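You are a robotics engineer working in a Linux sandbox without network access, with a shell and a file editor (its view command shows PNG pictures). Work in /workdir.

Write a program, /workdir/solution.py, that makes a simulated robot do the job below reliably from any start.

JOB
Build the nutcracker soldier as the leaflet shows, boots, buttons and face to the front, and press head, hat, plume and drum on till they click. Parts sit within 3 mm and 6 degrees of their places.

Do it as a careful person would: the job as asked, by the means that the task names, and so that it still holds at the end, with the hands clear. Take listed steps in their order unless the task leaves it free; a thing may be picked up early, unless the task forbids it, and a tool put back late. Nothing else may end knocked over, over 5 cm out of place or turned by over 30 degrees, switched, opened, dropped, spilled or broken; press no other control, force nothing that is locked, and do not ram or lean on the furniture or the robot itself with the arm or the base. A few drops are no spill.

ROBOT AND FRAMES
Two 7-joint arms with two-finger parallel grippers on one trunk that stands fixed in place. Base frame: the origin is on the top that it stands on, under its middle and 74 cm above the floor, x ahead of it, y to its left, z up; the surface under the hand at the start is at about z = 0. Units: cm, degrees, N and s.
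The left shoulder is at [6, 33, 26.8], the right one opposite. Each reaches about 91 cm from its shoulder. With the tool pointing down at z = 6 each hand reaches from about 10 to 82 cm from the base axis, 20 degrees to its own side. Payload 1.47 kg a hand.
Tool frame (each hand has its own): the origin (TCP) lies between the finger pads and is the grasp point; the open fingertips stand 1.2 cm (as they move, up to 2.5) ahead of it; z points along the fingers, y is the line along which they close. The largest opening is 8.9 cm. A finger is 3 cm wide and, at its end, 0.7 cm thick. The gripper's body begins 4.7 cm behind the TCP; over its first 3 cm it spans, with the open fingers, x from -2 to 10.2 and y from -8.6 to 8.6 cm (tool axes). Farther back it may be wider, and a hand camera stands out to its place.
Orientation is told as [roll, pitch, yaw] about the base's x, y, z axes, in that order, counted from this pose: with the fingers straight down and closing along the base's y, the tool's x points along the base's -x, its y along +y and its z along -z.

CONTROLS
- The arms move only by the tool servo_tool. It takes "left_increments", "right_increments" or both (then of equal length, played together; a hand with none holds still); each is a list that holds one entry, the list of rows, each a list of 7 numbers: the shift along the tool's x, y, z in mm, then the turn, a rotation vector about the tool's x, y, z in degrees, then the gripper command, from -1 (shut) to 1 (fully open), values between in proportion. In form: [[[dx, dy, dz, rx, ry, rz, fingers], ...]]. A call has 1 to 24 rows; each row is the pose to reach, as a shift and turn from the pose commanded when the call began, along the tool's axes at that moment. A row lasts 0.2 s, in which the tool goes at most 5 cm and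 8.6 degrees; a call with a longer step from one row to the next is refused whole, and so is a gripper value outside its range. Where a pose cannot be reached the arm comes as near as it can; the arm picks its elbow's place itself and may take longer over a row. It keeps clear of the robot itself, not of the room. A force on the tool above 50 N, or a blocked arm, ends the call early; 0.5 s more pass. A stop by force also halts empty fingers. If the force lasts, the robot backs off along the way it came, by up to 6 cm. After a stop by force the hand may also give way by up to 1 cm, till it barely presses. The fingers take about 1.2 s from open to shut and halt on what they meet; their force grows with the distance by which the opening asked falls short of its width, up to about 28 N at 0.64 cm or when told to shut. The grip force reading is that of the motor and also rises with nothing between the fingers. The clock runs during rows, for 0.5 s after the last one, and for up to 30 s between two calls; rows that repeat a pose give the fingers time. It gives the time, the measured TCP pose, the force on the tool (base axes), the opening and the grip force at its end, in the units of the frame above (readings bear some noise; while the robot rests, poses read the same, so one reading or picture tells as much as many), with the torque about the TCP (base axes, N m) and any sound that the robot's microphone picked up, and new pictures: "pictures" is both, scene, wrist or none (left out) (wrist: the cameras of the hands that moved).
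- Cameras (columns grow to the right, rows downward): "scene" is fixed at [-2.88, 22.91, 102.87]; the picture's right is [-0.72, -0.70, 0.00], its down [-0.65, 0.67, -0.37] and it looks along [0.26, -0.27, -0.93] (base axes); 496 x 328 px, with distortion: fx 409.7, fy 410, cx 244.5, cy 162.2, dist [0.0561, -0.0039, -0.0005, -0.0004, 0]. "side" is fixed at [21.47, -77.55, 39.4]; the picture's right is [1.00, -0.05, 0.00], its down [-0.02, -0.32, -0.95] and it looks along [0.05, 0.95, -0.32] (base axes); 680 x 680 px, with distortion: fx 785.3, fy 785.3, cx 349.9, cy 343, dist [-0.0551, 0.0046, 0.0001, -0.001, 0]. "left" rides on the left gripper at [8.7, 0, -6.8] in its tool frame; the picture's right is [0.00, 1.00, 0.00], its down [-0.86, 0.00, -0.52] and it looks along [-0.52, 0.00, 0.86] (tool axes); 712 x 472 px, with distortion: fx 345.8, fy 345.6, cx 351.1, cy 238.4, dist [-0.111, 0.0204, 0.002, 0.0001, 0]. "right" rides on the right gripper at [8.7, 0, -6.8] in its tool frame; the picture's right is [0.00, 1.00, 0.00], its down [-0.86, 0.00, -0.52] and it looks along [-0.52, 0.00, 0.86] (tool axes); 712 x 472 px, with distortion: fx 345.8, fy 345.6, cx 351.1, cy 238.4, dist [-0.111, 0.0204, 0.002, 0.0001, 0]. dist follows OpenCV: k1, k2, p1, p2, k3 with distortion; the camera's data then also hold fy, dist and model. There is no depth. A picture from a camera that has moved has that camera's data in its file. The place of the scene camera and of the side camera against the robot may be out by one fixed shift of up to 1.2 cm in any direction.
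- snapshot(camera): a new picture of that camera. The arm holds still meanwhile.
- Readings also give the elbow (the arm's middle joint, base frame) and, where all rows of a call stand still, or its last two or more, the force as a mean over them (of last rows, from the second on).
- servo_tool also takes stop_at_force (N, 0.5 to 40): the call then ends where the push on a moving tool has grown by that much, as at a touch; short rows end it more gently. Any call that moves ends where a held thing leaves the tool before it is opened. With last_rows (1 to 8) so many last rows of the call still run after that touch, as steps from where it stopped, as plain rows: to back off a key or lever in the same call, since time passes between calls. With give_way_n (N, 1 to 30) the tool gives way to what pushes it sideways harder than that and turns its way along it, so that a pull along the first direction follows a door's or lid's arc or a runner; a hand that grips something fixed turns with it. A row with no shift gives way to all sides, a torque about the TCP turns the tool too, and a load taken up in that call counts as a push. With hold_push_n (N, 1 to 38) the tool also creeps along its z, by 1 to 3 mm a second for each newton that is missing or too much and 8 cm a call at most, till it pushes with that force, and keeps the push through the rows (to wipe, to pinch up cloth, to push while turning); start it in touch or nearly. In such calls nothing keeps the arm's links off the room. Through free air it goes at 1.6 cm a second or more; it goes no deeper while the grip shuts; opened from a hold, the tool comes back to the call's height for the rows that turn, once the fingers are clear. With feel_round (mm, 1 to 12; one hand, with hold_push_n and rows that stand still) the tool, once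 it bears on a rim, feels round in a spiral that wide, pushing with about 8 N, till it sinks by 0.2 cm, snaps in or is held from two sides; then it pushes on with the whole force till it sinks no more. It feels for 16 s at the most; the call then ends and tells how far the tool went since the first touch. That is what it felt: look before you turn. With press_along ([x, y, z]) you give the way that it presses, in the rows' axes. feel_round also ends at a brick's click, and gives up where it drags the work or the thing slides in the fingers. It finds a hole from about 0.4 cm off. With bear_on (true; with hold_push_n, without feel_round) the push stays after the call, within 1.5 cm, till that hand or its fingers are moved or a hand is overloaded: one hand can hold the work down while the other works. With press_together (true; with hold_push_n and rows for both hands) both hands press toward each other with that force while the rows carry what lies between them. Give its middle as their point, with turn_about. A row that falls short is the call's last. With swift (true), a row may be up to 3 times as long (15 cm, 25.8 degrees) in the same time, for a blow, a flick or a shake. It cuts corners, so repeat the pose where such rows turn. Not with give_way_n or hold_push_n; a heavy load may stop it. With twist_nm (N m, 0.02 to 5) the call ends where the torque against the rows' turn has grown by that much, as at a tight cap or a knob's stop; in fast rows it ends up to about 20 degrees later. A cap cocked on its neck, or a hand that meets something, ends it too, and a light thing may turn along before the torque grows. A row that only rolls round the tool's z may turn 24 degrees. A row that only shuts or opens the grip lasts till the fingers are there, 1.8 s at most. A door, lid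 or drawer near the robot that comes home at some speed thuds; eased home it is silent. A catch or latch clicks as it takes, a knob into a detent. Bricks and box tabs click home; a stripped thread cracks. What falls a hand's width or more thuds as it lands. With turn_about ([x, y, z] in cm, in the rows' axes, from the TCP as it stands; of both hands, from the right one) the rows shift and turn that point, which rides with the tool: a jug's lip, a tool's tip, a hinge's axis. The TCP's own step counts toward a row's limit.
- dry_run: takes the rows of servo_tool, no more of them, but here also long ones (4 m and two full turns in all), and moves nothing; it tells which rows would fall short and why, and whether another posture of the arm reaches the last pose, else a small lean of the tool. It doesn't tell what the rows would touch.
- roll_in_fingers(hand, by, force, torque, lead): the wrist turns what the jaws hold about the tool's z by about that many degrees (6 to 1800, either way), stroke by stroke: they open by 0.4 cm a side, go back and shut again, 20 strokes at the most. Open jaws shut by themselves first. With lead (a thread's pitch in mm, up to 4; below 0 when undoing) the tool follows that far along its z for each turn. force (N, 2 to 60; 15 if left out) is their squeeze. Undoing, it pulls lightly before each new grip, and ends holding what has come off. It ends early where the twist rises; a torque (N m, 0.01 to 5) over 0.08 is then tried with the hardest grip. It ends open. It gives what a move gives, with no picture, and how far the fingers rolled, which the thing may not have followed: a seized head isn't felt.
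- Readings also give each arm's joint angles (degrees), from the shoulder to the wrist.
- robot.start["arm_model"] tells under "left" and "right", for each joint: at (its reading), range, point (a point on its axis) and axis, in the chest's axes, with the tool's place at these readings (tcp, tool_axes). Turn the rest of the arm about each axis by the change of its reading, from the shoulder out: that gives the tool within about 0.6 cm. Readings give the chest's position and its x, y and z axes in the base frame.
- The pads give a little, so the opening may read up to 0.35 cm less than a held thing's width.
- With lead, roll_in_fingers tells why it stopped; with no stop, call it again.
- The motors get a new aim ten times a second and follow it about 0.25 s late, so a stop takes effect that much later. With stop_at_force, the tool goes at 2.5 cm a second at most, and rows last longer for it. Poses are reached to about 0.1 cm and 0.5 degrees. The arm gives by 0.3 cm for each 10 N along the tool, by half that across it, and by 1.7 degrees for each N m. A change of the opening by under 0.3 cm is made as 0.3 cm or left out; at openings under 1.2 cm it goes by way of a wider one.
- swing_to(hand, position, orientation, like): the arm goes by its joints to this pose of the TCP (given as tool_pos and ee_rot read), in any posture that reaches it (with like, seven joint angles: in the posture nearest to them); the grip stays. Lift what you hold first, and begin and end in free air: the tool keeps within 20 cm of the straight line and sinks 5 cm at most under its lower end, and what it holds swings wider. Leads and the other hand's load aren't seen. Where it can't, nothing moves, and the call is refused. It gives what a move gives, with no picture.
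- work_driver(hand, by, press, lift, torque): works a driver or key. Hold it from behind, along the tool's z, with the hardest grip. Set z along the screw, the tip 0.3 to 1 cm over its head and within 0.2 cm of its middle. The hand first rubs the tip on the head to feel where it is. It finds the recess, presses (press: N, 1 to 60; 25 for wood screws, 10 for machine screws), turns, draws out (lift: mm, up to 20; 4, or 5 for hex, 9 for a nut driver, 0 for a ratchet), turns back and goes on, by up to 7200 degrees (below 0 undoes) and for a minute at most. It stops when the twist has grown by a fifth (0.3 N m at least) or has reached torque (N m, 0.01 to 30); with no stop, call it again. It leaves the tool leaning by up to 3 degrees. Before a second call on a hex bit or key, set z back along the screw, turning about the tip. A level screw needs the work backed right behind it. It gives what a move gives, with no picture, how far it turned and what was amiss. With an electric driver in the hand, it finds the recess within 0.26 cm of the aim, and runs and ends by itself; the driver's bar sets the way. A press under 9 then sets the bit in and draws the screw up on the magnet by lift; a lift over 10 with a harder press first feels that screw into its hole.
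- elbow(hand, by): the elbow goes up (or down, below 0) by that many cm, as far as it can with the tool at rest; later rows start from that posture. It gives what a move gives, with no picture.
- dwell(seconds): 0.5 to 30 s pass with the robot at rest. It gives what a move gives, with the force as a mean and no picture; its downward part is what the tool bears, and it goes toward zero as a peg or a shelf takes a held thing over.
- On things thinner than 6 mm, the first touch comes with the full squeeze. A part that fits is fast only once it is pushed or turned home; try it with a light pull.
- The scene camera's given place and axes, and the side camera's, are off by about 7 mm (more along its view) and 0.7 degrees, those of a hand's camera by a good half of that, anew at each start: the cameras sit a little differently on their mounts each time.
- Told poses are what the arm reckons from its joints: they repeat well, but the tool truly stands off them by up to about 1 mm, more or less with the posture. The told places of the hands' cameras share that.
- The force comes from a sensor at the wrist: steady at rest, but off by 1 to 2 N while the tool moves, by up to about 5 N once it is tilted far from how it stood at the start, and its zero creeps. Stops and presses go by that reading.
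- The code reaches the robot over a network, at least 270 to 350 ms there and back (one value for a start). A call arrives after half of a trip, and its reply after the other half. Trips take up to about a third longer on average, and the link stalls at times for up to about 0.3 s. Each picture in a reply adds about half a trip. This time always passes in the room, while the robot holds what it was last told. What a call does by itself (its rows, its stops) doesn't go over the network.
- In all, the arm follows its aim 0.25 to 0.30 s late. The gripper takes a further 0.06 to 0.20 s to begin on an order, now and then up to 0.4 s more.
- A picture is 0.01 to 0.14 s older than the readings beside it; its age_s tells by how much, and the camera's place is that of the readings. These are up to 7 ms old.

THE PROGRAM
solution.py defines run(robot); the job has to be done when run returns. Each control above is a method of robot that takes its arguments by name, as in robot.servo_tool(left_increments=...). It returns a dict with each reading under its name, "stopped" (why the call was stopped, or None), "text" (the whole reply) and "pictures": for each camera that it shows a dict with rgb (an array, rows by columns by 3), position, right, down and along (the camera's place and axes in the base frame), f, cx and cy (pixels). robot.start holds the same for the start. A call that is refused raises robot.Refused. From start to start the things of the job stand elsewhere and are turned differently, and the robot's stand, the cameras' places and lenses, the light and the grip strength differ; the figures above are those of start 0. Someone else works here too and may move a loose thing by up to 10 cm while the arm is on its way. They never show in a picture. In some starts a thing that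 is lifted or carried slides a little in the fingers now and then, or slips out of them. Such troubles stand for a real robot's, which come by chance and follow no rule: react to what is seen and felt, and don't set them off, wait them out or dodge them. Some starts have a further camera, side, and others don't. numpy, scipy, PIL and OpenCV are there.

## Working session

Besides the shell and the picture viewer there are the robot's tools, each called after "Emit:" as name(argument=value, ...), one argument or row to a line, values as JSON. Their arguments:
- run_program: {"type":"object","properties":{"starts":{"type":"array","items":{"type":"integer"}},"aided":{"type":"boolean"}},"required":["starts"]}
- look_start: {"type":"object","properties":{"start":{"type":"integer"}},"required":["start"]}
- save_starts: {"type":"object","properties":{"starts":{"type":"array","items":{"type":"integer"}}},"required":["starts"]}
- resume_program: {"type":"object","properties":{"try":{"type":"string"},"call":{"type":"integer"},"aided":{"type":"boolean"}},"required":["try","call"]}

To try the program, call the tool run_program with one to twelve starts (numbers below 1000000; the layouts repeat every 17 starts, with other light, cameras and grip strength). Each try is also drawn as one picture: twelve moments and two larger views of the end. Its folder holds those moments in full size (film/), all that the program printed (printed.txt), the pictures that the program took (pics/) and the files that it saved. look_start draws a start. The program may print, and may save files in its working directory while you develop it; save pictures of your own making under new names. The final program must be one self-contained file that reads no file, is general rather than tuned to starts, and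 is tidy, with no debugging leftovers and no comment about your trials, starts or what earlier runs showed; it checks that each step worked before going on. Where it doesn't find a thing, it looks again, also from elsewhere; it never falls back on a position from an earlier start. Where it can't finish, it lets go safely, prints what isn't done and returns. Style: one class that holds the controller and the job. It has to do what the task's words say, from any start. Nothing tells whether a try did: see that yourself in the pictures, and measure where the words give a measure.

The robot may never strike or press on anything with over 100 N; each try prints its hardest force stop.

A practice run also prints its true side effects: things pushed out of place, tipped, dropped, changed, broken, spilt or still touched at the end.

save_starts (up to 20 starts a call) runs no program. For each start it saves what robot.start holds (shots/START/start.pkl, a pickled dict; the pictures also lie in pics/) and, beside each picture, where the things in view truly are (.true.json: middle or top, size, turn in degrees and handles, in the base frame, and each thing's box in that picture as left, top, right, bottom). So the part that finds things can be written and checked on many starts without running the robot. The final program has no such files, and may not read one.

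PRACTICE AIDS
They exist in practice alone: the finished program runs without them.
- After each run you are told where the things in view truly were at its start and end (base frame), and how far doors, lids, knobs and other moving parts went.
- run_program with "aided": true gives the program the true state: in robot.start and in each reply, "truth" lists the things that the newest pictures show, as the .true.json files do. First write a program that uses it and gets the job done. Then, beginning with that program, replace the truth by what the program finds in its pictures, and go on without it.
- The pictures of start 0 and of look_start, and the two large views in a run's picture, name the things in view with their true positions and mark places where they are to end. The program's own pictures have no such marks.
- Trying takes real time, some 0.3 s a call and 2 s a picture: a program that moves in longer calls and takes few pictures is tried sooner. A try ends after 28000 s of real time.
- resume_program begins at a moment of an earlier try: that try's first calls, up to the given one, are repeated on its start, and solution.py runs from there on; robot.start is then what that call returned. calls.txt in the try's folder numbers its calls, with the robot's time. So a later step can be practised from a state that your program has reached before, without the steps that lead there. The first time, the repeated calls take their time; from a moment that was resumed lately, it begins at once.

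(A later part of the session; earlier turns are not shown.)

```bash
cd /workdir/dev; cat p1_class.py p5_do.py
```

```text
class Builder:
    """The controller of both arms, and the job."""

    def __init__(self, robot):
        self.robot = robot
        self.state = robot.start
        self.arms = {hand: self.read_arm(hand) for hand in HANDS}
        self.asked = {hand: FULL_OPENING for hand in HANDS}
        self.aim = {hand: self.tool(hand) for hand in HANDS}
        self.landings = {hand: 1 for hand in HANDS}
        self.mount = {hand: CAMERA_MOUNT for hand in HANDS}
        self.random = np.random.default_rng(0)
        self.snaps = 0
        self.failures = []
        self.things = {name: Record(name=name, kind=name.split()[-1], shape=SHAPES[name.split()[-1]], pose=None,
                                    views=[], lost=False, studied=False, hand=None, grip=None, taken=None,
                                    seat=None, clicked=False, done=False) for name in THINGS}

    # ---------------------------------------------------------------------------- taking

    def start_of(self, hand, paths, costs):
        """Goes to the start of the best of these paths, for a picture; gives its index or None."""
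        self.park(OTHER[hand])
        plan = self.cheapest(hand, paths, costs, self.carried_balls(hand), self.robot_balls(OTHER[hand]))
        return plan.index if plan and self.travel(hand, plan, "wrist") else None

    def back_off(self, hand, distance):
        self.move(hand, [self.aim[hand] @ shift(z=-distance)], pace=1.0)

    def take(self, thing, plan):
        """Grips a part as planned; tells whether it is in the hand."""
        hand, width, planned = plan.hand, thing.shape.width, thing.pose @ plan.grasp
        self.set_fingers(hand, width + GAPE)
        if self.start_of(hand, self.pick_paths(thing, planned[None]), np.zeros(1)) is None:
            self.failures.append((hand, planned))
            return False
        self.inspect(thing, self.observe(hand))
        distance, angle = gap(planned, thing.pose @ plan.grasp)
        self.note('inspect', '%.2f %.1f' % (distance, angle), [t.name for t in self.lost_things()])
        if self.lost_things() or distance > 0.4 or angle > 6:
            return False
        path = self.pick_paths(thing, (thing.pose @ plan.grasp)[None])[0]
        self.move(hand, path[1:3], pace=2.5, pictures="wrist")
        thing.lost = self.has_moved(thing, self.picture(hand))
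        if thing.lost:
            self.note('moved late')
            self.back_off(hand, 4.0)
            return False
        if self.move(hand, path[3:4], pace=0.5, stop_at_force=6) and self.arrived(hand, path[3]):
            self.set_fingers(hand, 0.0)
            if -0.45 < self.opening(hand) - width < 0.3:
                thing.hand, thing.views, thing.studied = hand, [], False
                thing.grip = thing.taken = self.centred(thing)
                return True
            self.set_fingers(hand, width + GAPE)
        self.note('take failed', self.opening(hand))
        self.back_off(hand, 7.0)
        self.failures.append((hand, planned))
        thing.lost = not thing.seat
        return False

    def centred(self, thing):
        """A part's place in the hand once the fingers have pushed its axis to their middle."""
        into_tool = inverse(self.tool(thing.hand))
        found = into_tool @ self.held(thing, FIRM).frame
        axis = unit(found[:3, 2] * [1, 0, 1])
        wanted = frame(np.cross(Y, axis), Y, axis, found[:3, 3] * [1, 0, 1])
        return wanted @ inverse(found) @ into_tool @ thing.pose

    def let_go(self, thing, pose):
        """Opens the hand that holds a part, which then stands at this pose, and draws back."""
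        hand, thing.hand, thing.pose = thing.hand, None, pose
        self.set_fingers(hand, thing.shape.width + RELEASE)
        self.back_off(hand, 6.0)

    # --------------------------------------------------------------------------- placing

    def short_of(self, thing, seat):
        """How far a part still is from home, along its joint."""
        joint = (0, 0, 6.0 if thing.kind == "arm" else 0.0)
        return self.way_out(seat) @ (transform(thing.pose, joint) - transform(self.goal(seat), joint))

    def carry_to(self, thing, seats):
        """Carries a held part to over the handiest of the seats; gives it and the part's turn in it."""
        hand, options, paths, costs = thing.hand, [], [], []
        for seat in seats:
            twirls = spins(Z, AZIMUTHS if seat.any_spin or (thing.shape.turns_freely and seat.base) else [0])
            tools = self.goal(seat) @ twirls @ inverse(thing.grip)
            options += [(seat, twirl) for twirl in twirls]
            paths += list(self.place_paths(seat, tools))
            costs += list(self.tightness(tools, thing, RELEASE, 0.0))
        index = self.start_of(hand, np.array(paths), np.array(costs)) if options else None
        return None if index is None or not thing.hand else options[index]

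    def line_up(self, thing, seat, twirl, offset):
        """Brings a held part just before its seat by sight; gives the tool's pose for it at home."""
        hand = thing.hand
        for look in range(4):
            view = self.observe(hand)
            seen = self.check_grip(thing, view), not seat.base or self.check_base(seat, view)
            home = moved_by(self.goal(seat) @ twirl @ inverse(thing.grip), offset)
            hover = self.place_paths(seat, home[None])[0, 1]
            self.note('line', seen, untwist(inverse(self.goal(seat) @ twirl) @ thing.pose), untwist(inverse(thing.taken) @ thing.grip))
            if not seen[1] or self.tightness(home, thing, RELEASE, -0.1) == np.inf:
                return None
            distance, angle = gap(self.aim[hand], hover)
            if look and distance < 0.07 and angle < 1.5:
                break
            if not (self.move(hand, [hover], pace=0.6, pictures="wrist", stop_at_force=5) and thing.hand):
                return None
        return home

    def lower_in(self, thing, seat, home):
        """Lowers a held part into its joint; tells whether it went in."""
        hand, rest = thing.hand, self.force(thing.hand)
        for height, force in ((seat.depth - 0.45, 3), (-0.1, 4)):
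            self.move(hand, [moved_by(home, height * Z)], pace=0.15, stop_at_force=force)
            self.note('in', untwist(inverse(home) @ self.tool(hand)), self.force(hand) - rest, '%.2f' % self.short_of(thing, seat))
            if not thing.hand or self.short_of(thing, seat) > max(seat.depth - 0.3, 0.5):
                return False
        return True

    def slide_in(self, thing, seat, home):
        """Slides an arm's peg into the coat, watching that the figure does not give way instead."""
        hand, coat, way, rest = thing.hand, self.things[seat.base], self.way_out(seat), self.force(thing.hand)
        upright, foot = coat.pose, self.things["plinth"].pose @ shift(0, 0.8, PLINTH_TOP)
        for left in (1.2, 0.8, 0.35, -0.1):
            self.move(hand, [moved_by(home, left * way)], pace=0.15, pictures="wrist", stop_at_force=5)
            if not thing.hand:
                break
            view = self.picture(hand)
            self.backdrop([view])
            self.fit([Record(things=[coat], frame=foot, slack=(0.05, 0.05, 0.05, 1.0, 2.0, 1.0))], [view], (20, 10, 4, 2))
            self.check_grip(thing, view)
            short = self.short_of(thing, seat)
            self.note('slide', left, '%.2f' % short, untwist(inverse(upright) @ coat.pose), self.force(hand) - rest)
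            if short - left > 0.33:
                break
        coat.pose = upright
        return bool(thing.hand) and short < 0.22

    def press(self, hand, home, most):
        """Presses down, from a touch near the tool's home pose, till a click; tells if there was one."""
        snaps, rest = self.snaps, self.force(hand)
        for _ in range(9):
            offset = self.tool(hand)[:3, 3] - home[:3, 3]
            if self.snaps > snaps or self.force(hand)[2] - rest[2] > most or offset[2] < -0.3:
                break
            self.move(hand, [moved_by(self.aim[hand], [*(-0.7 * offset[:2]), -0.17])], pace=0.1)
            self.note('press', self.tool(hand)[:3, 3] - home[:3, 3], self.force(hand) - rest, self.state.get('heard'))
        self.move(hand, [moved_by(home, (self.tool(hand)[2, 3] - home[2, 3] + 0.05) * Z)], pace=0.3)
        return self.snaps > snaps

    def put(self, thing, seats):
        """Puts a held part into one of the seats and lets go; tells whether that worked."""
        hand, chosen = thing.hand, self.carry_to(thing, seats)
        if not chosen:
            return False
        (seat, twirl), snaps = chosen, self.snaps
        sideways = thing.kind == "arm" and seat.base == "coat"
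        for offset in ARM_OFFSETS if sideways else PEG_OFFSETS:
            home = self.line_up(thing, seat, twirl, self.things["plinth"].pose[:3, :3] @ offset)
            if home is None:
                return False
            if (self.slide_in if sideways else self.lower_in)(thing, seat, home):
                break
            self.move(hand, self.place_paths(seat, home[None])[0, 1:2], pace=0.3, pictures="wrist")
            if not thing.hand:
                return False
        else:
            return False
        thing.clicked = seat.clicks and (self.snaps > snaps or self.press(hand, home, 13))
        if not thing.hand:
            return False
        self.let_go(thing, self.goal(seat) @ twirl)
        if any(seat is each for each in STEPS[thing.kind]):
            thing.seat = seat
        else:
            thing.lost = True
        return True

    def deliver(self, thing, seat):
        """Lifts a gripped part and puts it into a seat, or else down in a safe place."""
        hand = thing.hand
        self.move(hand, [moved_by(self.aim[hand], 4 * Z)], pace=1.0)
        for _ in range(2):
            if not thing.hand or self.put(thing, [seat]):
                return
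            self.note('put failed')
            if thing.hand:
                self.move(hand, [moved_by(self.aim[hand], 1.5 * self.way_out(seat) + 3 * Z)], pace=1.0)
                self.audit(self.things["plinth"])
                self.recover()
        self.failures.append((hand, self.goal(seat) @ inverse(thing.grip)))
        for places in (self.stands, self.beds):
            if thing.hand:
                self.put(thing, places(thing))

    def press_with_fingertips(self, thing):
        """Presses a part home from above."""
        height, opening = PRESS_AT[thing.kind]
        tools = (thing.pose @ shift(z=height) @ spins(Z, AZIMUTHS) @ TOOL_DOWN @ shift(z=-fingertip(opening)))
        paths = np.stack([moved_by(tools, 4 * Z), moved_by(tools, 0.8 * Z), tools], 1)
        balls = hand_balls(opening)
        room = self.room(tools, balls, skip=[thing.name])
        costs = np.where(room > 0.2, -room, np.inf)
        plans = [self.cheapest(hand, paths, costs, balls, self.parked_balls(OTHER[hand])) for hand in HANDS]
        plan = min(filter(None, plans), key=lambda each: each.cost + self.parked(each.hand), default=None)
        if plan:
            hand, snaps = plan.hand, self.snaps
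            self.set_fingers(hand, opening)
            if self.start_of(hand, plan.path[None], np.zeros(1)) is not None:
                self.move(hand, plan.path[1:2], pace=1.0, stop_at_force=4)
                self.move(hand, plan.path[2:], pace=0.15, stop_at_force=3)
                thing.clicked = self.snaps > snaps or self.press(hand, plan.path[2], 30)
                self.back_off(hand, 5.0)

    def straighten(self, thing):
        """Grips a part that is in its seat, and turns and pushes it to its place."""
        seat, plan = thing.seat, self.plan_transfer(thing, [thing.seat])
        if plan and self.take(thing, plan):
            twirl = inverse(self.goal(seat)) @ thing.pose
            twirl = turn(Z, np.degrees(np.arctan2(twirl[1, 0], twirl[0, 0])) * thing.shape.turns_freely)
            home = self.goal(seat) @ twirl @ inverse(thing.grip)
            self.move(plan.hand, [moved_by(home, 0.07 * Z)], pace=0.3, stop_at_force=8)
            self.move(plan.hand, [moved_by(home, 0.07 * Z - 0.15 * self.way_out(seat))], pace=0.15, stop_at_force=6)
            if thing.hand:
                self.let_go(thing, self.goal(seat) @ twirl)

    # ------------------------------------------------------------------------- the job

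    def audit(self, thing):
        """Looks at the figure from its front, at this part above all, and notes what is amiss."""
        plinth = self.things["plinth"]
        front = plinth.pose[:3, 1]
        views = self.views_of(transform(thing.pose, (0, 0, min(thing.shape.height / 2, 2.5))),
                              np.degrees(np.arctan2(front[1], front[0])) + np.array([-25, 25]), 35, 20)
        if not views:
            return
        self.backdrop(views)
        if self.fit([self.at_rest(plinth)], views, (8, 4, 2))[0] < 0.4:
            plinth.lost = True
            return
        for part in self.figure()[1:]:
            if any(self.has_moved(part, view) for view in views):
                self.note('gone', part.name)
                part.seat, part.done, part.clicked, part.lost = None, False, False, True
            elif part is thing or part.kind == "arm":
                part.done = self.sits_right(part, views)

    def sits_right(self, part, views):
        """Measures a seated part; tells whether it is well within the tolerance of its place."""
        goal, believed = self.goal(part.seat), part.pose
        joint = shift(z=6.0 if part.kind == "arm" else 1.0)
        loose = Record(things=[part], frame=part.pose @ joint, slack=(0.2, 0.2, 0.3, 3, 3, 10))
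        self.fit([loose], views, (8, 4))
        if part.kind in ("leg", "head"):
            self.find_spin(part, views)
        loose.frame = part.pose @ joint
        share = self.fit([loose], views, (3, 2))[0]
        off = untwist(inverse((believed if part.shape.turns_freely else goal) @ joint) @ part.pose @ joint)
        off[5] *= not part.shape.turns_freely
        right = np.linalg.norm(off[:3]) < 0.2 and np.linalg.norm(off[3:]) < 3.5
        self.note('audit', part.name, '%.2f' % share, off, right)
        part.views = list(views)
        if right:
            part.pose = believed if part.shape.turns_freely else goal @ turn(Z, off[5])
        return right

    def work_on(self, thing, seats):
        """Does the next thing that this part needs."""
        if not thing.seat:
            if not thing.studied:
                self.study(thing)
            plan = None if thing.lost else self.plan_step(thing, seats)
            self.note('plan', plan and (plan.hand, plan.seat.base, round(plan.cost, 1), untwist(plan.grasp)))
            if plan and self.take(thing, plan):
                self.deliver(thing, plan.seat)
        elif thing.seat.clicks and not thing.clicked:
            self.press_with_fingertips(thing)
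        else:
            self.straighten(thing)
        if thing.seat:
            self.audit(thing)
            thing.done &= thing.clicked or not thing.seat or not thing.seat.clicks

    def look_round(self):
        for hand in HANDS:
            self.move(hand, [moved_by(self.aim[hand], max(37 - self.aim[hand][2, 3], 0.1) * Z)])
        self.find_all(self.survey())

    def next_part(self):
        """The first part in the leaflet's order that is not done, with the seats it may take."""
        for kind, seats in STEPS.items():
            parts = [thing for thing in self.things.values() if thing.kind == kind and not thing.done]
            for part in parts:
                if part.seat:
                    return part, [part.seat]
            if parts:
                return self.first_of(parts, [seat for seat in seats if all(
                    thing.seat is not seat for thing in self.things.values())])
        return None, []

    def build(self):
        for _ in range(16):
            self.checkpoint('next')
            self.recover()
            thing, seats = self.next_part()
            if not thing:
                break
            for _ in range(8):
                self.checkpoint(thing.name)
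                self.recover()
                self.work_on(thing, seats)
                if thing.done or thing.hand:
                    break
            if not thing.done:
                break
        for hand in HANDS:
            self.park(hand)
        missing = [thing.name for thing in self.things.values() if thing.kind in STEPS and not thing.done]
        print("Not done: " + ", ".join(missing) if missing else "The soldier is built.")
```

```bash
cd /workdir/dev; cat p4_job.py
```

```text
    # ------------------------------------------------------------------- keeping track

    def picture(self, hand):
        if hand not in self.state.get("pictures", {}):
            self.state = {**self.state, "pictures": self.call("snapshot", camera=hand)["pictures"]}
        return self.view_from(hand, self.state["pictures"][hand])

    def observe(self, hand):
        """Takes in this hand's newest picture, and notes things that have left their places."""
        view = self.picture(hand)
        self.backdrop([view])
        gain = (view.costs[TABLE] - np.take_along_axis(view.costs, view.behind[None], 0)[0]).clip(-3, 3)
        for number, thing in enumerate(self.things.values()):
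            cells = (view.owner == number) & ~np.isin(view.behind, (WHITE, SKIN))
            if not (thing.hand or thing.seat or thing.name in REGIONS) and cells.sum() > 250:
                thing.lost |= gain[cells].mean(dtype=float) < -0.5
        return view

    def has_moved(self, thing, view):
        """Whether the view shows that a thing is gone from its place, or lies beside it."""
        self.backdrop([view], skip=[thing.name])
        steps = np.array(list(product(np.arange(-3, 3.1, 0.4) + 0.2, np.arange(-3, 3.1, 0.4) + 0.2, [0])))
        merit, shown = self.likeness(thing.shape, moved_by([thing.pose] * len(steps), steps), [view], 3)
        near = np.abs(steps).max(1) < 0.5
        area = shown[near].mean()
        if area < 100 or merit[near].max() > max(-0.3 * area, merit.max() - 0.4 * area):
            return False
        return merit.max() > 0.3 * area or self.edges_shown(thing, view) < 0.4

    def edges_shown(self, thing, view):
        """The share of a thing's edges that the view shows where they are expected."""
        pose = thing.pose
        share = self.fit([Record(things=[thing], frame=pose, slack=(0.1, 0.1, 0.1, 1, 1, 3))], [view], (4, 2))[0]
        thing.pose = pose
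        return share

    def refind(self, thing, views, within):
        """Looks for a thing round its last place; it stays lost if the views do not show it."""
        last, riders = thing.pose, self.figure()[1:] if thing.name == "plinth" else []
        region = [(max(low, at - within), min(high, at + within)) for (low, high), at in zip(PARTS_REGION, last[:2, 3])]
        self.backdrop(views, skip=[thing.name] + [rider.name for rider in riders]
                      + [other.name for other in self.lost_things()])
        poses = self.guesses(thing, views, region)
        if not thing.shape.tilts:
            poses = poses[:1] @ spins(Z, [0, 180])
            poses = poses[[np.argmin(gap(last, poses)[1])]]
            for rider in riders:
                rider.pose = poses[0] @ inverse(last) @ rider.pose
        thing.lost, thing.views, thing.studied = not self.choose(thing, poses, views), list(views), False
        if thing.lost:
            for rider in riders:
                rider.pose = last @ inverse(thing.pose) @ rider.pose
            thing.pose = last

    def lost_things(self):
        return [thing for thing in self.things.values() if thing.lost]

    def views_of(self, target, headings, slope=55, distance=26):
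        """Pictures of a place from these headings, by the loaded hand or else the handier one."""
        views = []
        hands = [hand for hand in HANDS if self.load(hand)] or HANDS
        for heading in headings:
            plans = []
            for hand in hands:
                poses, grid = self.viewpoints(hand, target, heading + np.arange(-45, 46, 15),
                                              (slope, slope + 15), (distance, distance + 5, distance + 12))
                balls = self.carried_balls(hand)
                costs = np.abs(grid - [heading, slope, distance]) @ [1 / 30, 1 / 15, 1 / 6] + self.parked(hand)
                costs[self.room(poses, balls, enough=2.0) < 1.5] = np.inf
                plans.append(self.cheapest(hand, poses[:, None], costs, balls, self.parked_balls(OTHER[hand])))
            plan = min(filter(None, plans), key=lambda each: each.cost, default=None)
            if plan:
                self.park(OTHER[plan.hand])
                if self.travel(plan.hand, plan, "wrist"):
                    views.append(self.picture(plan.hand))
        return views

    def recover(self):
        """Finds lost things again, near their last places or else anywhere on the table."""
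        for thing in self.lost_things():
            views = self.views_of(thing.pose[:3, 3] * [1, 1, 0], (0, 120, 240))
            if len(views) > 1:
                self.refind(thing, views, 13.0)
        if self.lost_things():
            views = self.survey()
            for thing in self.lost_things():
                self.refind(thing, views, 100.0)

    def facing(self, thing):
        """The heading along which a camera looks at a thing's marks."""
        toward = thing.pose[:3, :3] @ (0.6 * Z - thing.shape.front[0])
        return np.degrees(np.arctan2(toward[1], toward[0]))

    def study(self, thing):
        """Measures closely which way a loose part is turned, from where its marks show."""
        for _ in range(2 * bool(thing.shape.marks)):
            before = thing.pose
            views = self.views_of(transform(before, (0, 0, thing.shape.marks.points[:, 2].mean())),
                                  self.facing(thing) + np.array([-35, 35]), 40, 18)
            thing.lost = any(self.has_moved(thing, view) for view in views)
            if thing.lost:
                return
            thing.views = views if len(views) > 1 else thing.views + views
            self.fit([self.at_rest(thing)], thing.views, (6, 3))
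            self.find_spin(thing, thing.views)
            self.fit([self.at_rest(thing)], thing.views, (3, 2))
            if gap(before, thing.pose)[1] < 30:
                break
        thing.studied = True

    def inspect(self, thing, view):
        """Corrects a part's pose with a close view, or notes that it is not there."""
        thing.lost |= self.has_moved(thing, view)
        if not thing.lost:
            thing.views = thing.views[-7:] + [view]
            self.fit([self.at_rest(thing)], thing.views, (4, 2))

    def held(self, thing, slack):
        """A held part, with its slack across the pads, along the closing line and along its axis."""
        tool, axis = self.tool(thing.hand), thing.pose[:3, 2]
        pads = transform(tool, (0, 0, fingertip(thing.shape.width) - 1.2))
        middle = thing.pose[:3, 3] + axis * (axis @ (pads - thing.pose[:3, 3]))
        across = unit(np.cross(tool[:3, 1], axis))
        return Record(things=[thing], frame=frame(across, np.cross(axis, across), axis, middle), slack=slack)

    def check_grip(self, thing, view):
        """Measures how a part sits in the fingers; tells whether it is there."""
        before = thing.pose = self.tool(thing.hand) @ thing.taken
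        self.backdrop([view], skip=[thing.name])
        group = self.held(thing, SLIPPED)
        steps = np.zeros((1, 6))
        for scale in (1.0, 0.4, 0.15):
            steps = steps + np.insert(self.random.normal(size=(150, 6)), 0, 0, axis=0) * SLIPPED * scale
            poses = np.array([group.frame @ twist(step) @ inverse(group.frame) @ before for step in steps])
            merit, shown = self.likeness(thing.shape, poses, [view], 2)
            best = np.argmax(merit / (shown + 0.3 * shown[0] + 1) - 0.02 * np.sum((steps / SLIPPED) ** 2, 1))
            steps = steps[best]
        thing.pose = poses[best]
        loose = self.fit([self.held(thing, SLIPPED)], [view], (6, 3, 2))[0], thing.pose
        thing.pose = before
        firm = self.fit([self.held(thing, FIRM)], [view], (5, 3, 2))[0], thing.pose
        share, thing.pose = loose if loose[0] > firm[0] + 0.12 else firm
        thing.grip = inverse(self.tool(thing.hand)) @ thing.pose
        return share > 0.4

    def check_base(self, seat, view):
        """Measures where the base of a seat stands; tells whether it was seen."""
        base = self.things[seat.base]
        share = self.fit([self.at_rest(self.things["plinth"] if base.seat else base)], [view], (8, 4, 2))[0]
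        if base.seat:
            self.fit([Record(things=[base], frame=base.pose, slack=(0.05, 0.05, 0.005, 0.1, 0.1, 1.0))], [view], (3, 2))
        return share > 0.45

    def survey_views(self, hand, stations):
        views = []
        self.park(OTHER[hand])
        for x, y, heading in stations:
            pose = shift(x, y, 36) @ turn(Z, heading) @ TOOL_DOWN
            plan = self.cheapest(hand, pose[None, None], np.zeros(1), self.carried_balls(hand),
                                 self.robot_balls(OTHER[hand]))
            if plan and self.travel(hand, plan, "wrist"):
                views.append(self.picture(hand))
        return views

    def survey(self):
        """Pictures of the whole table, from each hand in turn."""
        stations = np.array([(24, 14, 0), (28, 24, 90), (32, 22, 180), (28, 32, 270)])
        return self.survey_views("left", stations) + self.survey_views("right", stations * [1, -1, -1])

    # --------------------------------------------------------------- planning a transfer

    def goal(self, seat):
        return self.things[seat.base].pose @ seat.offset if seat.base else seat.offset

    def way_out(self, seat):
        return self.goal(seat)[:3, :3] @ seat.way if seat.base else Z

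    def tightness(self, tools, thing, wider, least):
        """A cost for each tool pose (..., 4, 4) by the room round a hand that opens at a part."""
        width = thing.shape.width
        closed = hand_balls(width)
        balls = np.vstack([hand_balls(width + wider), closed[closed[:, 2] > fingertip(width) - 0.5]])
        room = self.room(tools, balls, skip=[thing.name])
        return np.where(room > least, np.maximum(0.9 - room, 0) + 5 * np.maximum(0.25 - room, 0), np.inf)

    def pick_paths(self, thing, tools):
        """For grasps (n, 4, 4): look from above, come in along the fingers, grip and lift."""
        balls = hand_balls(thing.shape.width + GAPE)
        back = tools @ shift(z=-7.0)
        lowest = (transform(back, balls[:, :3])[..., 2] - balls[:, 3]).min(-1)
        look = moved_by(back, np.outer(np.maximum(11 - lowest, 0.5), Z))
        return np.stack([look, back, tools @ shift(z=-3.0), tools, moved_by(tools, 4 * Z)], 1)

    def place_paths(self, seat, tools):
        """For the tool's poses (n, 4, 4) at a seat: look, hover, push home and draw back."""
        goal = self.goal(seat)
        way = self.way_out(seat)
        outward = unit((goal[:3, 3] - transform(self.things["plinth"].pose, (0, 0.8, 0))) * [1, 1, 0])
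        aside = 1.2 * outward * (seat.base == "plinth" and abs(seat.offset[0, 3]) > 1)
        hover = moved_by(tools, (seat.depth + 0.4) * way)
        return np.stack([moved_by(hover, 1.2 * way + 1.2 * Z + aside), hover, tools, tools @ shift(z=-6.0)], 1)

    def path_costs(self, hand, thing, paths, wider):
        """What it costs this arm to follow paths (n, k, 4, 4) while the other one is parked."""
        balls = hand_balls(thing.shape.width + wider)
        cost = np.full(len(paths), np.inf)
        clear = self.room(densify(paths, 3.5, 15.0), balls, skip=[thing.name]).min(1) > 0.05
        if clear.any():
            cost[clear] = self.assess(hand, paths[clear], balls, self.parked_balls(OTHER[hand]))[0]
        for failed_hand, tool in self.failures:
            distance, angle = gap(tool, paths[:, -2])
            cost += 2.0 * (failed_hand == hand) * (distance < 2) * (angle < 20)
        return cost

    def plan_transfer(self, thing, seats):
        """The best hand, grasp and seat for a part, or None if no single grasp will do."""
        grasps, own = grasp_choices(thing.shape, thing.pose)
        poses = [thing.pose] + [self.goal(seat) for seat in seats]
        costs, usable = np.full((len(poses),) + own.shape, np.inf), np.isfinite(own)
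        costs[0][usable] = own[usable] + self.tightness(poses[0] @ grasps[usable], thing, GAPE, 0.12)
        usable = np.isfinite(costs[0])
        index, pairs, twirls = np.arange(costs.size).reshape(costs.shape), [], []
        for stage, seat in enumerate(seats, 1):
            free = seat.any_spin or (thing.shape.turns_freely and seat.base)
            wanted = np.broadcast_to(usable.any(1, keepdims=True), own.shape) if free else usable
            costs[stage][wanted] = self.tightness(poses[stage] @ grasps[wanted], thing, RELEASE, 0.12)
            twirls += [(stage, twirl) for twirl in range(len(AZIMUTHS) if free else 1)]
        for stage, twirl in twirls:
            both = np.stack([index[0], np.roll(index[stage], twirl, axis=1)], -1)
            best = costs.ravel()[both].sum(-1).argmin(-1)
            pairs.append(np.take_along_axis(both, best[..., None, None], 2).reshape(-1, 2))
        pairs = np.vstack(pairs)
        pairs = pairs[np.isfinite(costs.ravel()[pairs].sum(1))]
        strain = np.full((2, costs.size), np.nan)
        resting_hand = np.array([[0.4 * self.parked(hand)] for hand in HANDS])
        while len(pairs):
            total = (costs.ravel() + np.nan_to_num(strain, nan=0.5, posinf=np.inf))[:, pairs].sum(2) + resting_hand
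            side, best = np.unravel_index(total.argmin(), total.shape)
            if np.isinf(total[side, best]):
                break
            if not np.isnan(strain[side, pairs[best]]).any():
                return Record(hand=HANDS[side], cost=total[side, best], seat=seats[pairs[best, 1] // own.size - 1],
                              grasp=grasps.reshape(-1, 4, 4)[pairs[best, 0]])
            queue = pairs[np.argsort(total[side])[:np.isfinite(total[side]).sum()]].ravel()
            queue = np.array(list(dict.fromkeys(queue[np.isnan(strain[side, queue])]))[:48])
            for stage in np.unique(queue // own.size):
                some = queue[queue // own.size == stage]
                tools = poses[stage] @ grasps.reshape(-1, 4, 4)[some % own.size]
                paths = self.place_paths(seats[stage - 1], tools) if stage else self.pick_paths(thing, tools)
                strain[side, some] = self.path_costs(HANDS[side], thing, paths, RELEASE if stage else GAPE)
        return None

    def open_spots(self, thing):
        """The freest place of the table on either side of the robot."""
        places = np.stack(np.meshgrid(np.arange(16, 46, 2), np.arange(-24, 37, 2), [2.0]), -1).reshape(-1, 3)
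        room = distance_to(self.obstacles([thing.name]) + STAND, places, 15.0) - 0.05 * np.abs(places[:, 0] - 28)
        best = [np.argmax(room - 100 * (side * places[:, 1] < 0)) for side in (1, -1)]
        return [shift(*places[k, :2]) for k in best if room[k] > thing.shape.height / 2 + 2]

    def stands(self, thing):
        """Seats in which a part can stand upright to be gripped anew: the rack, or the table."""
        if thing.kind not in RACK_HOLES:
            return [seat_on(None, spot, 0.3, any_spin=True) for spot in self.open_spots(thing)]
        y, z = RACK_HOLES[thing.kind]
        seats = [seat_on("rack", shift(x, y, z), RACK_TOP - z, any_spin=True) for x in (-3, 3)]
        mouths = np.array([transform(self.goal(seat), (0, 0, seat.depth + 1)) for seat in seats])
        return [seat for seat, room in zip(seats, distance_to(self.obstacles(["rack"]), mouths)) if room > 2.5]

    def beds(self, thing):
        """Seats in which a part that lies is laid down again in the open, at any heading."""
        spin = np.degrees(np.arctan2(*thing.pose[2, :2]))
        poses = resting(thing.shape, np.array([(0, 0, 0, tilt, spin) for tilt in range(75, 106)], float))
        lying = poses[transform(poses, (0, 0, thing.shape.height / 2))[:, 2].argmin()]
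        return [seat_on(None, spot @ heading @ lying, 0.3)
                for spot in self.open_spots(thing) for heading in spins(Z, np.arange(0, 360, 45))]

    def plan_from(self, thing, pose, seats):
        """What it would cost to take a part from this pose to one of the seats."""
        actual, thing.pose = thing.pose, pose
        plan = self.plan_transfer(thing, seats)
        thing.pose = actual
        return plan.cost if plan else np.inf

    def plan_step(self, thing, seats):
        """The next transfer of a part: to one of its seats, or to where it can be gripped anew."""
        plans = [self.plan_transfer(thing, seats)]
        if plans[0] and plans[0].cost < 5.5:
            return plans[0]
        stands = self.stands(thing)
        plans.append(self.plan_transfer(thing, stands))
        if plans[1]:
            plans[1].cost += 3.5
        elif not plans[0] and abs(thing.pose[2, 2]) < 0.97:
            for bed in self.beds(thing):
                plans.append(self.plan_transfer(thing, [bed]))
                if plans[-1]:
                    plans[-1].cost += min(self.plan_from(thing, bed.offset, seats),
                                          self.plan_from(thing, bed.offset, stands) + 3.5)
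        return min((plan for plan in plans if plan and np.isfinite(plan.cost)),
                   key=lambda plan: plan.cost, default=None)

    def first_of(self, parts, seats):
        """Which of two like parts goes first, and into which seat, so that both go most easily."""
        if len(parts) == 1:
            return parts[0], seats
        options = []
        for (first, second), (mine, other) in product((parts, parts[::-1]), (seats, seats[::-1])):
            actual, cost = first.pose, min(self.plan_from(first, first.pose, [mine]), 9)
            if cost == 9 and not self.plan_transfer(first, self.stands(first)):
                cost = 20
            first.pose = self.goal(mine)
            options.append((cost + min(self.plan_from(second, second.pose, [other]), 9), first, [mine]))
            first.pose = actual
        return min(options, key=lambda option: option[0])[1:]
```

```bash
cd /workdir/dev; cat p2_motion.py
```

```text
    # ------------------------------------------------------------------ arm kinematics

    def read_arm(self, hand):
        """The arm's joints and a cover of balls for its links, from the told model."""
        start = self.robot.start
        model = start["arm_model"][hand]
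        chest = frame(*start["chest axes"], start["chest position"])
        point = transform(chest, model["point"])
        axis = unit(np.array(model["axis"]) @ chest[:3, :3].T)
        tool = chest @ frame(*model["tool_axes"], model["tcp"])
        tool[:3, :3] = Rotation.from_matrix(tool[:3, :3]).as_matrix()
        forearm = unit(axis[4] * np.sign(axis[4] @ (point[4] - point[3])))
        aside = axis * np.sign(axis[0, 2])
        cover = [(0, point[1] + out * aside[1], 5.4) for out in (0.0, 4.5, 9.2)]
        cover += [(1, point[1] + share * (point[2] - point[1]) + out * aside[1], 5.4) for share, out in
                  ((0.2, 9.2), (0.38, 6.5), (0.45, 0.0), (0.65, 0.0), (0.85, 0.0))]
        cover += [(2, point[3] + out * aside[3], 5.4) for out in (0.0, -4.5, -8.8)]
        cover += [(3, point[4] - back * forearm + out * aside[3], 5.0) for back, out in
                  ((30, -8.0), (26, -3.0), (21, 0.0), (16, 0.0))]
        cover += [(4, point[4] - back * forearm + out * aside[5], radius) for back, out, radius in
                  ((11, -2.5, 4.6), (7, -6.5, 4.0), (0, -6.5, 4.6), (0, -2.0, 4.6), (0, 2.0, 4.6))]
        cover += [(5, point[6] - back * tool[:3, 2], 4.5) for back in (5.5, 10.0)]
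        link, centre, radius = map(np.array, zip(*cover))
        skew = np.cross(axis[:, None], -np.eye(3))
        return Record(at=np.array(model["at"]), limits=np.array(model["range"]).T, point=point,
                      axis=axis, skew=skew, tool=tool, link=link, centre=centre, radius=radius)

    def links(self, hand, joints):
        """How each link has moved (n, 7, 4, 4) from the told model, for postures (n, 7)."""
        arm = self.arms[hand]
        angle = np.radians(joints - arm.at)[..., None, None]
        spin = np.eye(3) + np.sin(angle) * arm.skew + (1 - np.cos(angle)) * (arm.skew @ arm.skew)
        moved = np.zeros(joints.shape + (4, 4))
        moved[..., :3, :3] = spin
        moved[..., :3, 3] = arm.point - (spin @ arm.point[..., None])[..., 0]
        moved[..., 3, 3] = 1
        for k in range(1, 7):
            moved[:, k] = moved[:, k - 1] @ moved[:, k]
        return moved

    def arm_balls(self, hand, joints):
        arm = self.arms[hand]
        moved = self.links(hand, joints)[:, arm.link]
        return (moved[..., :3, :3] @ arm.centre[..., None])[..., 0] + moved[..., :3, 3]

    def solve_arm(self, hand, goals, joints, rounds):
        """Least joint motion from these postures to the goals; gives postures and misses."""
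        arm = self.arms[hand]
        for _ in range(rounds):
            moved = self.links(hand, joints)
            tool = moved[:, 6] @ arm.tool
            axis = (moved[..., :3, :3] @ arm.axis[..., None])[..., 0]
            point = (moved[..., :3, :3] @ arm.point[..., None])[..., 0] + moved[..., :3, 3]
            rates = np.concatenate([np.cross(axis, tool[:, None, :3, 3] - point), 20 * axis], -1)
            spin = 0.5 * np.cross(tool[:, :3, :3], goals[:, :3, :3], axis=1).sum(-1)
            miss = np.concatenate([goals[:, :3, 3] - tool[:, :3, 3], 20 * spin], -1)
            gram = np.swapaxes(rates, 1, 2) @ rates + 0.5 * np.eye(6)
            step = np.degrees(rates @ np.linalg.solve(gram, miss[..., None]))[..., 0]
            joints = joints + step / np.maximum(np.abs(step).max(1, keepdims=True) / 30, 1)
        flipped = np.einsum("nij,nij->n", tool[:, :3, :3], goals[:, :3, :3]) < 2
        return joints, np.linalg.norm(miss, axis=1) + 10 * flipped

    def postures(self, hand, goals):
        """Several postures for each goal (n, k, 7), with the elbow swung to either side."""
        arm = self.arms[hand]
        swings = np.array([0.0, -30.0, 30.0, -60.0, 60.0])
        goals = np.repeat(goals, len(swings), 0)
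        wrist = goals[:, :3, 3] - 20 * goals[:, :3, 2] - arm.point[0]
        sense = np.sign(arm.axis[0, 2])
        swing = np.tile(swings, len(goals) // len(swings))
        joints = np.tile([0.0, -10.0, 0.0, 110.0, 0.0, 80.0, 0.0], (len(goals), 1))
        joints[:, 0] = sense * np.degrees(np.arctan2(wrist[:, 1], wrist[:, 0])) + swing
        joints[:, 2] = -0.6 * swing
        left_over = inverse(self.links(hand, joints)[:, 6] @ arm.tool) @ goals
        roll = np.arctan2(left_over[:, 1, 0] - left_over[:, 0, 1], left_over[:, 0, 0] + left_over[:, 1, 1])
        joints[:, 6] = np.degrees(roll) * np.sign(arm.axis[6] @ arm.tool[:3, 2])
        joints, _ = self.solve_arm(hand, goals, joints, 14)
        return wrap(joints).reshape(-1, len(swings), 7)

    # ------------------------------------------------------------------------ planning

    def obstacles(self, skip=()):
        solids = []
        for thing in self.things.values():
            if thing.pose is not None and not thing.hand and thing.name not in skip:
                solids += placed(thing.shape.bounds, thing.pose)
        return solids

    def robot_balls(self, hand):
        """Balls (n, 4) that cover this arm as it stands, with its hand and load."""
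        arm, load = self.arms[hand], self.load(hand)
        balls = hand_balls(self.opening(hand))
        if load:
            balls = np.vstack([balls, self.load_balls(load, load.grip)])
        return np.vstack([
            np.column_stack([self.arm_balls(hand, self.joints(hand)[None])[0], arm.radius]),
            np.column_stack([transform(self.tool(hand), balls[:, :3]), balls[:, 3]])])

    def parked_balls(self, hand):
        return np.column_stack([self.arm_balls(hand, PARKED[None])[0], self.arms[hand].radius])

    @staticmethod
    def load_balls(thing, grip):
        balls = thing.shape.balls
        return np.column_stack([transform(grip, balls[:, :3]), balls[:, 3]])

    def room(self, tools, balls, skip=(), avoid=None, enough=1.0):
        """Least room round balls (n, 4) that ride on each of the tool poses (..., 4, 4)."""
        points, horizon = transform(tools, balls[:, :3]), balls[:, 3].max() + enough
        room = np.minimum(distance_to(self.obstacles(skip), points, horizon), points[..., 2])
        room = np.minimum(room, distance_to(STAND, points, horizon + 0.6) - 0.6)
        if avoid is not None:
            room = np.minimum(room, self.room_beside(points, avoid) - 1.0)
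        return (room - balls[:, 3]).min(-1)

    @staticmethod
    def room_beside(points, balls):
        flat = points.reshape(-1, 3)
        outside = np.maximum(flat.min(0) - balls[:, :3], balls[:, :3] - flat.max(0)).max(1)
        balls = balls[outside < balls[:, 3] + 10]
        if not len(balls):
            return np.full(points.shape[:-1], 10.0)
        room = [(cdist(chunk, balls[:, :3]) - balls[:, 3]).min(1)
                for chunk in np.array_split(flat, len(flat) // 20000 + 1)]
        return np.concatenate(room).reshape(points.shape[:-1])

    def strain(self, hand, joints, tools, avoid):
        """A cost for each posture (n, 7), infinite where it is out of range or collides."""
        arm = self.arms[hand]
        slack = np.minimum(joints - arm.limits[0], arm.limits[1] - joints).min(1)
        centres = self.arm_balls(hand, joints)
        outer, radius = centres[:, arm.link > 1], arm.radius[arm.link > 1]
        room = np.minimum(distance_to(self.obstacles() + STAND, outer), outer[..., 2])
        room = np.minimum(room, self.room_beside(outer, avoid))
        room = (room - radius).min(1) - ARM_MARGIN
        ends = transform(tools, [(0, 0, 0), (0, 0, -9), (9.5, 0, -8), (0, 0, -17), (0, 0, -25)])
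        folded = np.linalg.norm(ends[:, :, None] - centres[:, None, arm.link < 2], axis=-1)
        room = np.minimum(room, (folded - [[9], [12], [9.5], [11], [11]]).min((1, 2)))
        cost = (np.maximum(20 - slack, 0) / 10 + np.maximum(3 - room, 0) / 3
                + (joints[:, 2] / 70) ** 2 + (joints[:, 4] / 110) ** 2
                + np.maximum(50 - joints[:, 3], 0) / 15)
        return np.where((slack > 3) & (room > 0), cost, np.inf)

    def follow(self, hand, paths, joints, avoid):
        """Follows dense paths (n, k, 4, 4) from postures (n, 7); gives costs and end postures."""
        cost, joints = np.zeros(len(paths)), joints.copy()
        for k in range(paths.shape[1]):
            alive = np.flatnonzero(np.isfinite(cost))
            if not len(alive):
                break
            reached, miss = self.solve_arm(hand, paths[alive, k], joints[alive], 3)
            smooth = (miss < 0.3) & (np.abs(reached - joints[alive]).max(1) < 35)
            here = np.where(smooth, self.strain(hand, reached, paths[alive, k], avoid), np.inf)
            cost[alive] = np.maximum(cost[alive], here)
            joints[alive] = reached
        return cost, joints

    def overhead(self, tools, balls, inward):
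        """Poses at travelling height from which the tool poses (n, 4, 4) are come down to."""
        lowest = (transform(tools, balls[:, :3])[..., 2] - balls[:, 3]).min(-1)
        rise = np.maximum(TRAVEL_FLOOR - lowest, 0)
        above = tools.copy()
        above[:, 2, 3] += rise
        toward = np.array([30.0, 0.0]) - tools[:, :2, 3]
        above[:, :2, 3] += unit(toward) * np.minimum(
            inward * rise, np.linalg.norm(toward, axis=1))[:, None]
        return above

    def assess(self, hand, paths, balls, avoid):
        """For working paths (n, k, 4, 4): the cost, the pose to swing to and its posture."""
        count = len(paths)
        cost, entry, posture = np.full(count, np.inf), paths[:, 0].copy(), np.zeros((count, 7))
        seeds = self.postures(hand, paths[:, -1])
        owner = np.repeat(np.arange(count), seeds.shape[1])
        backward = densify(paths[:, ::-1], 4.0, 12.0)[owner]
        inner, joints = self.follow(hand, backward, seeds.reshape(-1, 7), avoid)
        for inward in (0.0, 0.6):
            open_ = np.flatnonzero(np.isfinite(inner) & ~np.isfinite(cost[owner]))
            if not len(open_):
                break
            above = self.overhead(paths[:, 0], balls, inward)
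            climb = densify(np.stack([paths[:, 0], above], 1), 3.0, 12.0)
            clear = np.zeros(count, bool)
            wanted = np.unique(owner[open_])
            clear[wanted] = self.room(climb[wanted], balls, avoid=avoid).min(1) > 0.3
            open_ = open_[clear[owner[open_]]]
            outer, high = self.follow(hand, climb[owner[open_]], joints[open_], avoid)
            for k, total, found in zip(owner[open_], np.maximum(inner[open_], outer), high):
                if total < cost[k]:
                    cost[k], entry[k], posture[k] = total, above[k], found
        return cost, entry, posture

    # -------------------------------------------------------------------------- moving

    def tool(self, hand):
        pose = shift(*self.state[hand + "_tool_pos"])
        pose[:3, :3] = Rotation.from_euler("xyz", self.state[hand + "_ee_rot"], degrees=True).as_matrix()
        return pose @ TOOL_DOWN

    def joints(self, hand):
        return np.array(self.state[hand + "_joint angles"], float)

    def opening(self, hand):
        return float(self.state[hand + "_opening"])

    def force(self, hand):
        return np.array(self.state[hand + "_wrist_force"], float)

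    def load(self, hand):
        return next((thing for thing in self.things.values() if thing.hand == hand), None)

    def call(self, control, **arguments):
        """Runs a control, and keeps track of clicks and of what the hands hold."""
        reply = getattr(self.robot, control)(**arguments)
        if "left_tool_pos" in reply:
            self.state = reply
        self.snaps += any(sound in str(reply.get("heard")) for sound in ("snap", "click"))
        for thing in self.things.values():
            if thing.hand:
                thing.pose = self.tool(thing.hand) @ thing.grip
                if self.opening(thing.hand) < 0.4 * thing.shape.width:
                    thing.hand, thing.lost = None, True
                    thing.pose = shift(*thing.pose[:2, 3])
        return reply

    def servo(self, hand, poses, **options):
        """Runs rows through these poses, and keeps track of the pose that is commanded.

        The arm lands a little beside its aim each time, so the aim is known better than one
        reading tells it.
        """
        steps, before = inverse(self.aim[hand]) @ poses, self.force(hand)
        fingers = np.full((len(steps), 1), np.clip(2 * self.asked[hand] / FULL_OPENING - 1, -1, 1))
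        rows = np.hstack([10 * steps[:, :3, 3], rotation_vector(steps), fingers]).tolist()
        reply = self.call("servo_tool", **{hand + "_increments": [rows + rows[-1:]]}, **options)
        miss = untwist(inverse(poses[-1]) @ self.tool(hand))
        pushing = max(np.linalg.norm(before), np.linalg.norm(self.force(hand))) > 4
        if reply["stopped"] or np.linalg.norm(miss * [1, 1, 1, 0.2, 0.2, 0.2]) > (1.6 if pushing else 0.35):
            self.aim[hand], self.landings[hand] = self.tool(hand), 1
        elif pushing:
            self.aim[hand] = poses[-1]
        else:
            self.landings[hand] += 1
            self.aim[hand] = poses[-1] @ twist(miss / min(self.landings[hand], 8))
        return reply

    def move(self, hand, waypoints, pace=4.4, pictures="none", **options):
        """Moves the tool in straight lines through the waypoints, 'pace' cm a row; tells if it got through."""
        poses = densify([self.aim[hand], *waypoints], pace, min(7.0, 4 * pace + 1))[1:]
        while len(poses):
            count = min(len(poses), 23, 1 + np.argmax(np.append(gap(poses[0], poses)[1], 180) > 150))
            now, poses = poses[:count], poses[count:]
            reply = self.servo(hand, now, pictures="none" if len(poses) else pictures, **options)
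            if reply["stopped"] or (len(poses) and not self.arrived(hand, now[-1])):
                return False
        return True

    def set_fingers(self, hand, opening):
        self.asked[hand] = opening
        self.servo(hand, self.aim[hand][None], pictures="none")

    def tools_at(self, hand, joints):
        return self.links(hand, joints)[:, 6] @ self.arms[hand].tool

    def swing(self, hand, posture, halvings=2):
        """Goes to a posture by the joints, in two halves if the whole way is refused."""
        pose = self.tools_at(hand, posture[None])[0]
        angles = Rotation.from_matrix((pose @ TOOL_DOWN)[:3, :3]).as_euler("xyz", degrees=True)
        try:
            self.call("swing_to", hand=hand, position=pose[:3, 3].tolist(),
                      orientation=angles.tolist(), like=posture.tolist())
        except self.robot.Refused:
            return halvings > 0 and all(self.swing(hand, each, halvings - 1)
                                        for each in ((self.joints(hand) + posture) / 2, posture))
        there = self.arrived(hand, pose)
        self.aim[hand], self.landings[hand] = (pose, 5) if there else (self.tool(hand), 1)
        return there

    def arrived(self, hand, pose):
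        distance, angle = gap(self.tool(hand), pose)
        return distance < 0.3 and angle < 1.5

    def carried_balls(self, hand):
        balls, load = hand_balls(self.opening(hand)), self.load(hand)
        return np.vstack([balls, self.load_balls(load, load.grip)]) if load else balls

    def straight_route(self, hand, path, entry, avoid):
        """Waypoints to the path's start that need no change of posture, if there are any."""
        here, balls = self.tool(hand), self.carried_balls(hand)
        routes = [[path[0]]]
        for lift in (6.0, 14.0):
            height = max(here[2, 3], path[0][2, 3]) + lift
            routes.append([shift(z=height - here[2, 3]) @ here,
                           shift(z=height - path[0][2, 3]) @ path[0], path[0]])
        routes.append([self.overhead(here[None], balls, 0.0)[0], entry, path[0]])
        for route in routes:
            poses = densify([here, *route], 1.5, 6.0)
            room = self.room(poses, balls, avoid=avoid, enough=2.5)
            from_ends = np.minimum(*(np.linalg.norm(poses[:, :3, 3] - end[:3, 3], axis=1)
                                     + 0.15 * gap(end, poses)[1] for end in (here, path[0])))
            if (room < np.minimum(min(room[0], room[-1], 0.6) - 0.15 + 0.2 * from_ends, 2.0)).any():
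                continue
            dense = densify([here, *route, *path[1:]], 4.0, 12.0)[1:]
            cost = self.follow(hand, dense[None], self.joints(hand)[None], avoid)[0][0]
            if cost < 2.6:
                return route
        return None

    def climb(self, hand, avoid):
        """Takes the hand up to travelling height."""
        here, balls = self.tool(hand), self.carried_balls(hand)
        routes = [[self.overhead(here[None], balls, inward)[0]] for inward in (0.0, 0.6)]
        if gap(here, routes[0][0])[0] < 1.0:
            return
        back = here @ shift(z=-6.0)
        routes += [[back, self.overhead(back[None], balls, inward)[0]] for inward in (0.0, 0.6)]

        def fault(route):
            poses = densify([here, *route], 2.0, 12.0)[1:]
            cost = self.follow(hand, poses[None], self.joints(hand)[None], avoid)[0][0]
            return 10 * max(-self.room(poses, balls, avoid=avoid).min(), 0) + np.isinf(cost)

        self.move(hand, min(routes, key=fault))

    def swing_room(self, hand, postures, avoid):
        """The least room round the hand and the arm on a swing through these postures."""
        joints = np.vstack([np.linspace(first, last, 3 + int(np.abs(last - first).max() / 6))
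                            for first, last in zip(postures, postures[1:])])[1:-1]
        arm, tools = self.arms[hand], self.tools_at(hand, joints)
        centres = self.arm_balls(hand, joints)[:, arm.link > 1]
        room = np.minimum(self.room_beside(centres, avoid), distance_to(self.obstacles() + STAND, centres))
        return min(self.room(tools, self.carried_balls(hand), avoid=avoid, enough=3.0).min(),
                   (room - arm.radius[arm.link > 1]).min(), tools[:, 2, 3].min() - 20)

    def swing_over(self, hand, posture, avoid):
        """Changes posture at travelling height, in a higher or wider arc if need be."""
        here = self.joints(hand)
        detours = [[]] + [[(here + posture) / 2 - [out, back, 0, up, 0, 0, 0]]
                          for out, back, up in ((0, 0, 20), (0, 15, 20), (25, 0, 25), (35, 15, 35), (0, 20, 50))]
        rooms = []
        for detour in detours:
            rooms.append(self.swing_room(hand, [here, *detour, posture], avoid))
            if rooms[-1] > 2:
                break
        return max(rooms) > 0 and all(self.swing(hand, each) for each in [*detours[np.argmax(rooms)], posture])

    def parked(self, hand):
        return np.abs(self.joints(hand) - PARKED)[:6].max() < 20

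    def park(self, hand):
        if not self.parked(hand):
            avoid = self.robot_balls(OTHER[hand])
            self.climb(hand, avoid)
            self.swing_over(hand, np.append(PARKED[:6], self.joints(hand)[6].clip(-160, 160)), avoid)

    def travel(self, hand, plan, pictures="none"):
        """Brings the hand to the start of a planned path."""
        avoid = self.robot_balls(OTHER[hand])
        route = self.straight_route(hand, plan.path, plan.entry, avoid)
        if route is None:
            self.climb(hand, avoid)
            if not self.swing_over(hand, plan.posture, avoid):
                return False
            route = [plan.path[0]]
        self.move(hand, route, pictures=pictures)
        return self.arrived(hand, plan.path[0])

    def cheapest(self, hand, paths, costs, balls, avoid, batch=24):
        """The best of these paths (n, k, 4, 4) that the arm can follow, or None."""
        best = None
        order = np.argsort(costs)
        order = order[np.isfinite(costs[order])]
        for first in range(0, min(len(order), 12 * batch), batch):
            some = order[first:first + batch]
            if best and costs[some[0]] + 0.5 > best.cost:
                break
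            strain, entry, posture = self.assess(hand, paths[some], balls, avoid)
            k = np.argmin(strain + costs[some])
            if strain[k] + costs[some[k]] < (best.cost if best else np.inf):
                best = Record(hand=hand, index=some[k], path=paths[some[k]], entry=entry[k],
                              posture=posture[k], cost=strain[k] + costs[some[k]])
        return best

    def viewpoints(self, hand, target, headings, slopes, distances, raised=8.0):
        """Tool poses from which the camera sees the target, a little above the fingers."""
        grid = np.stack(np.meshgrid(headings, slopes, distances, indexing="ij"), -1).reshape(-1, 3)
        poses = []
        for heading, slope, distance in grid:
            level = turn(Z, heading) @ frame(Y, Z, X, np.zeros(3))
            poses.append(shift(*target) @ level @ turn(X, slope) @ shift(z=-distance)
                         @ turn(X, -raised) @ inverse(self.mount[hand]))
        return np.array(poses), grid
```

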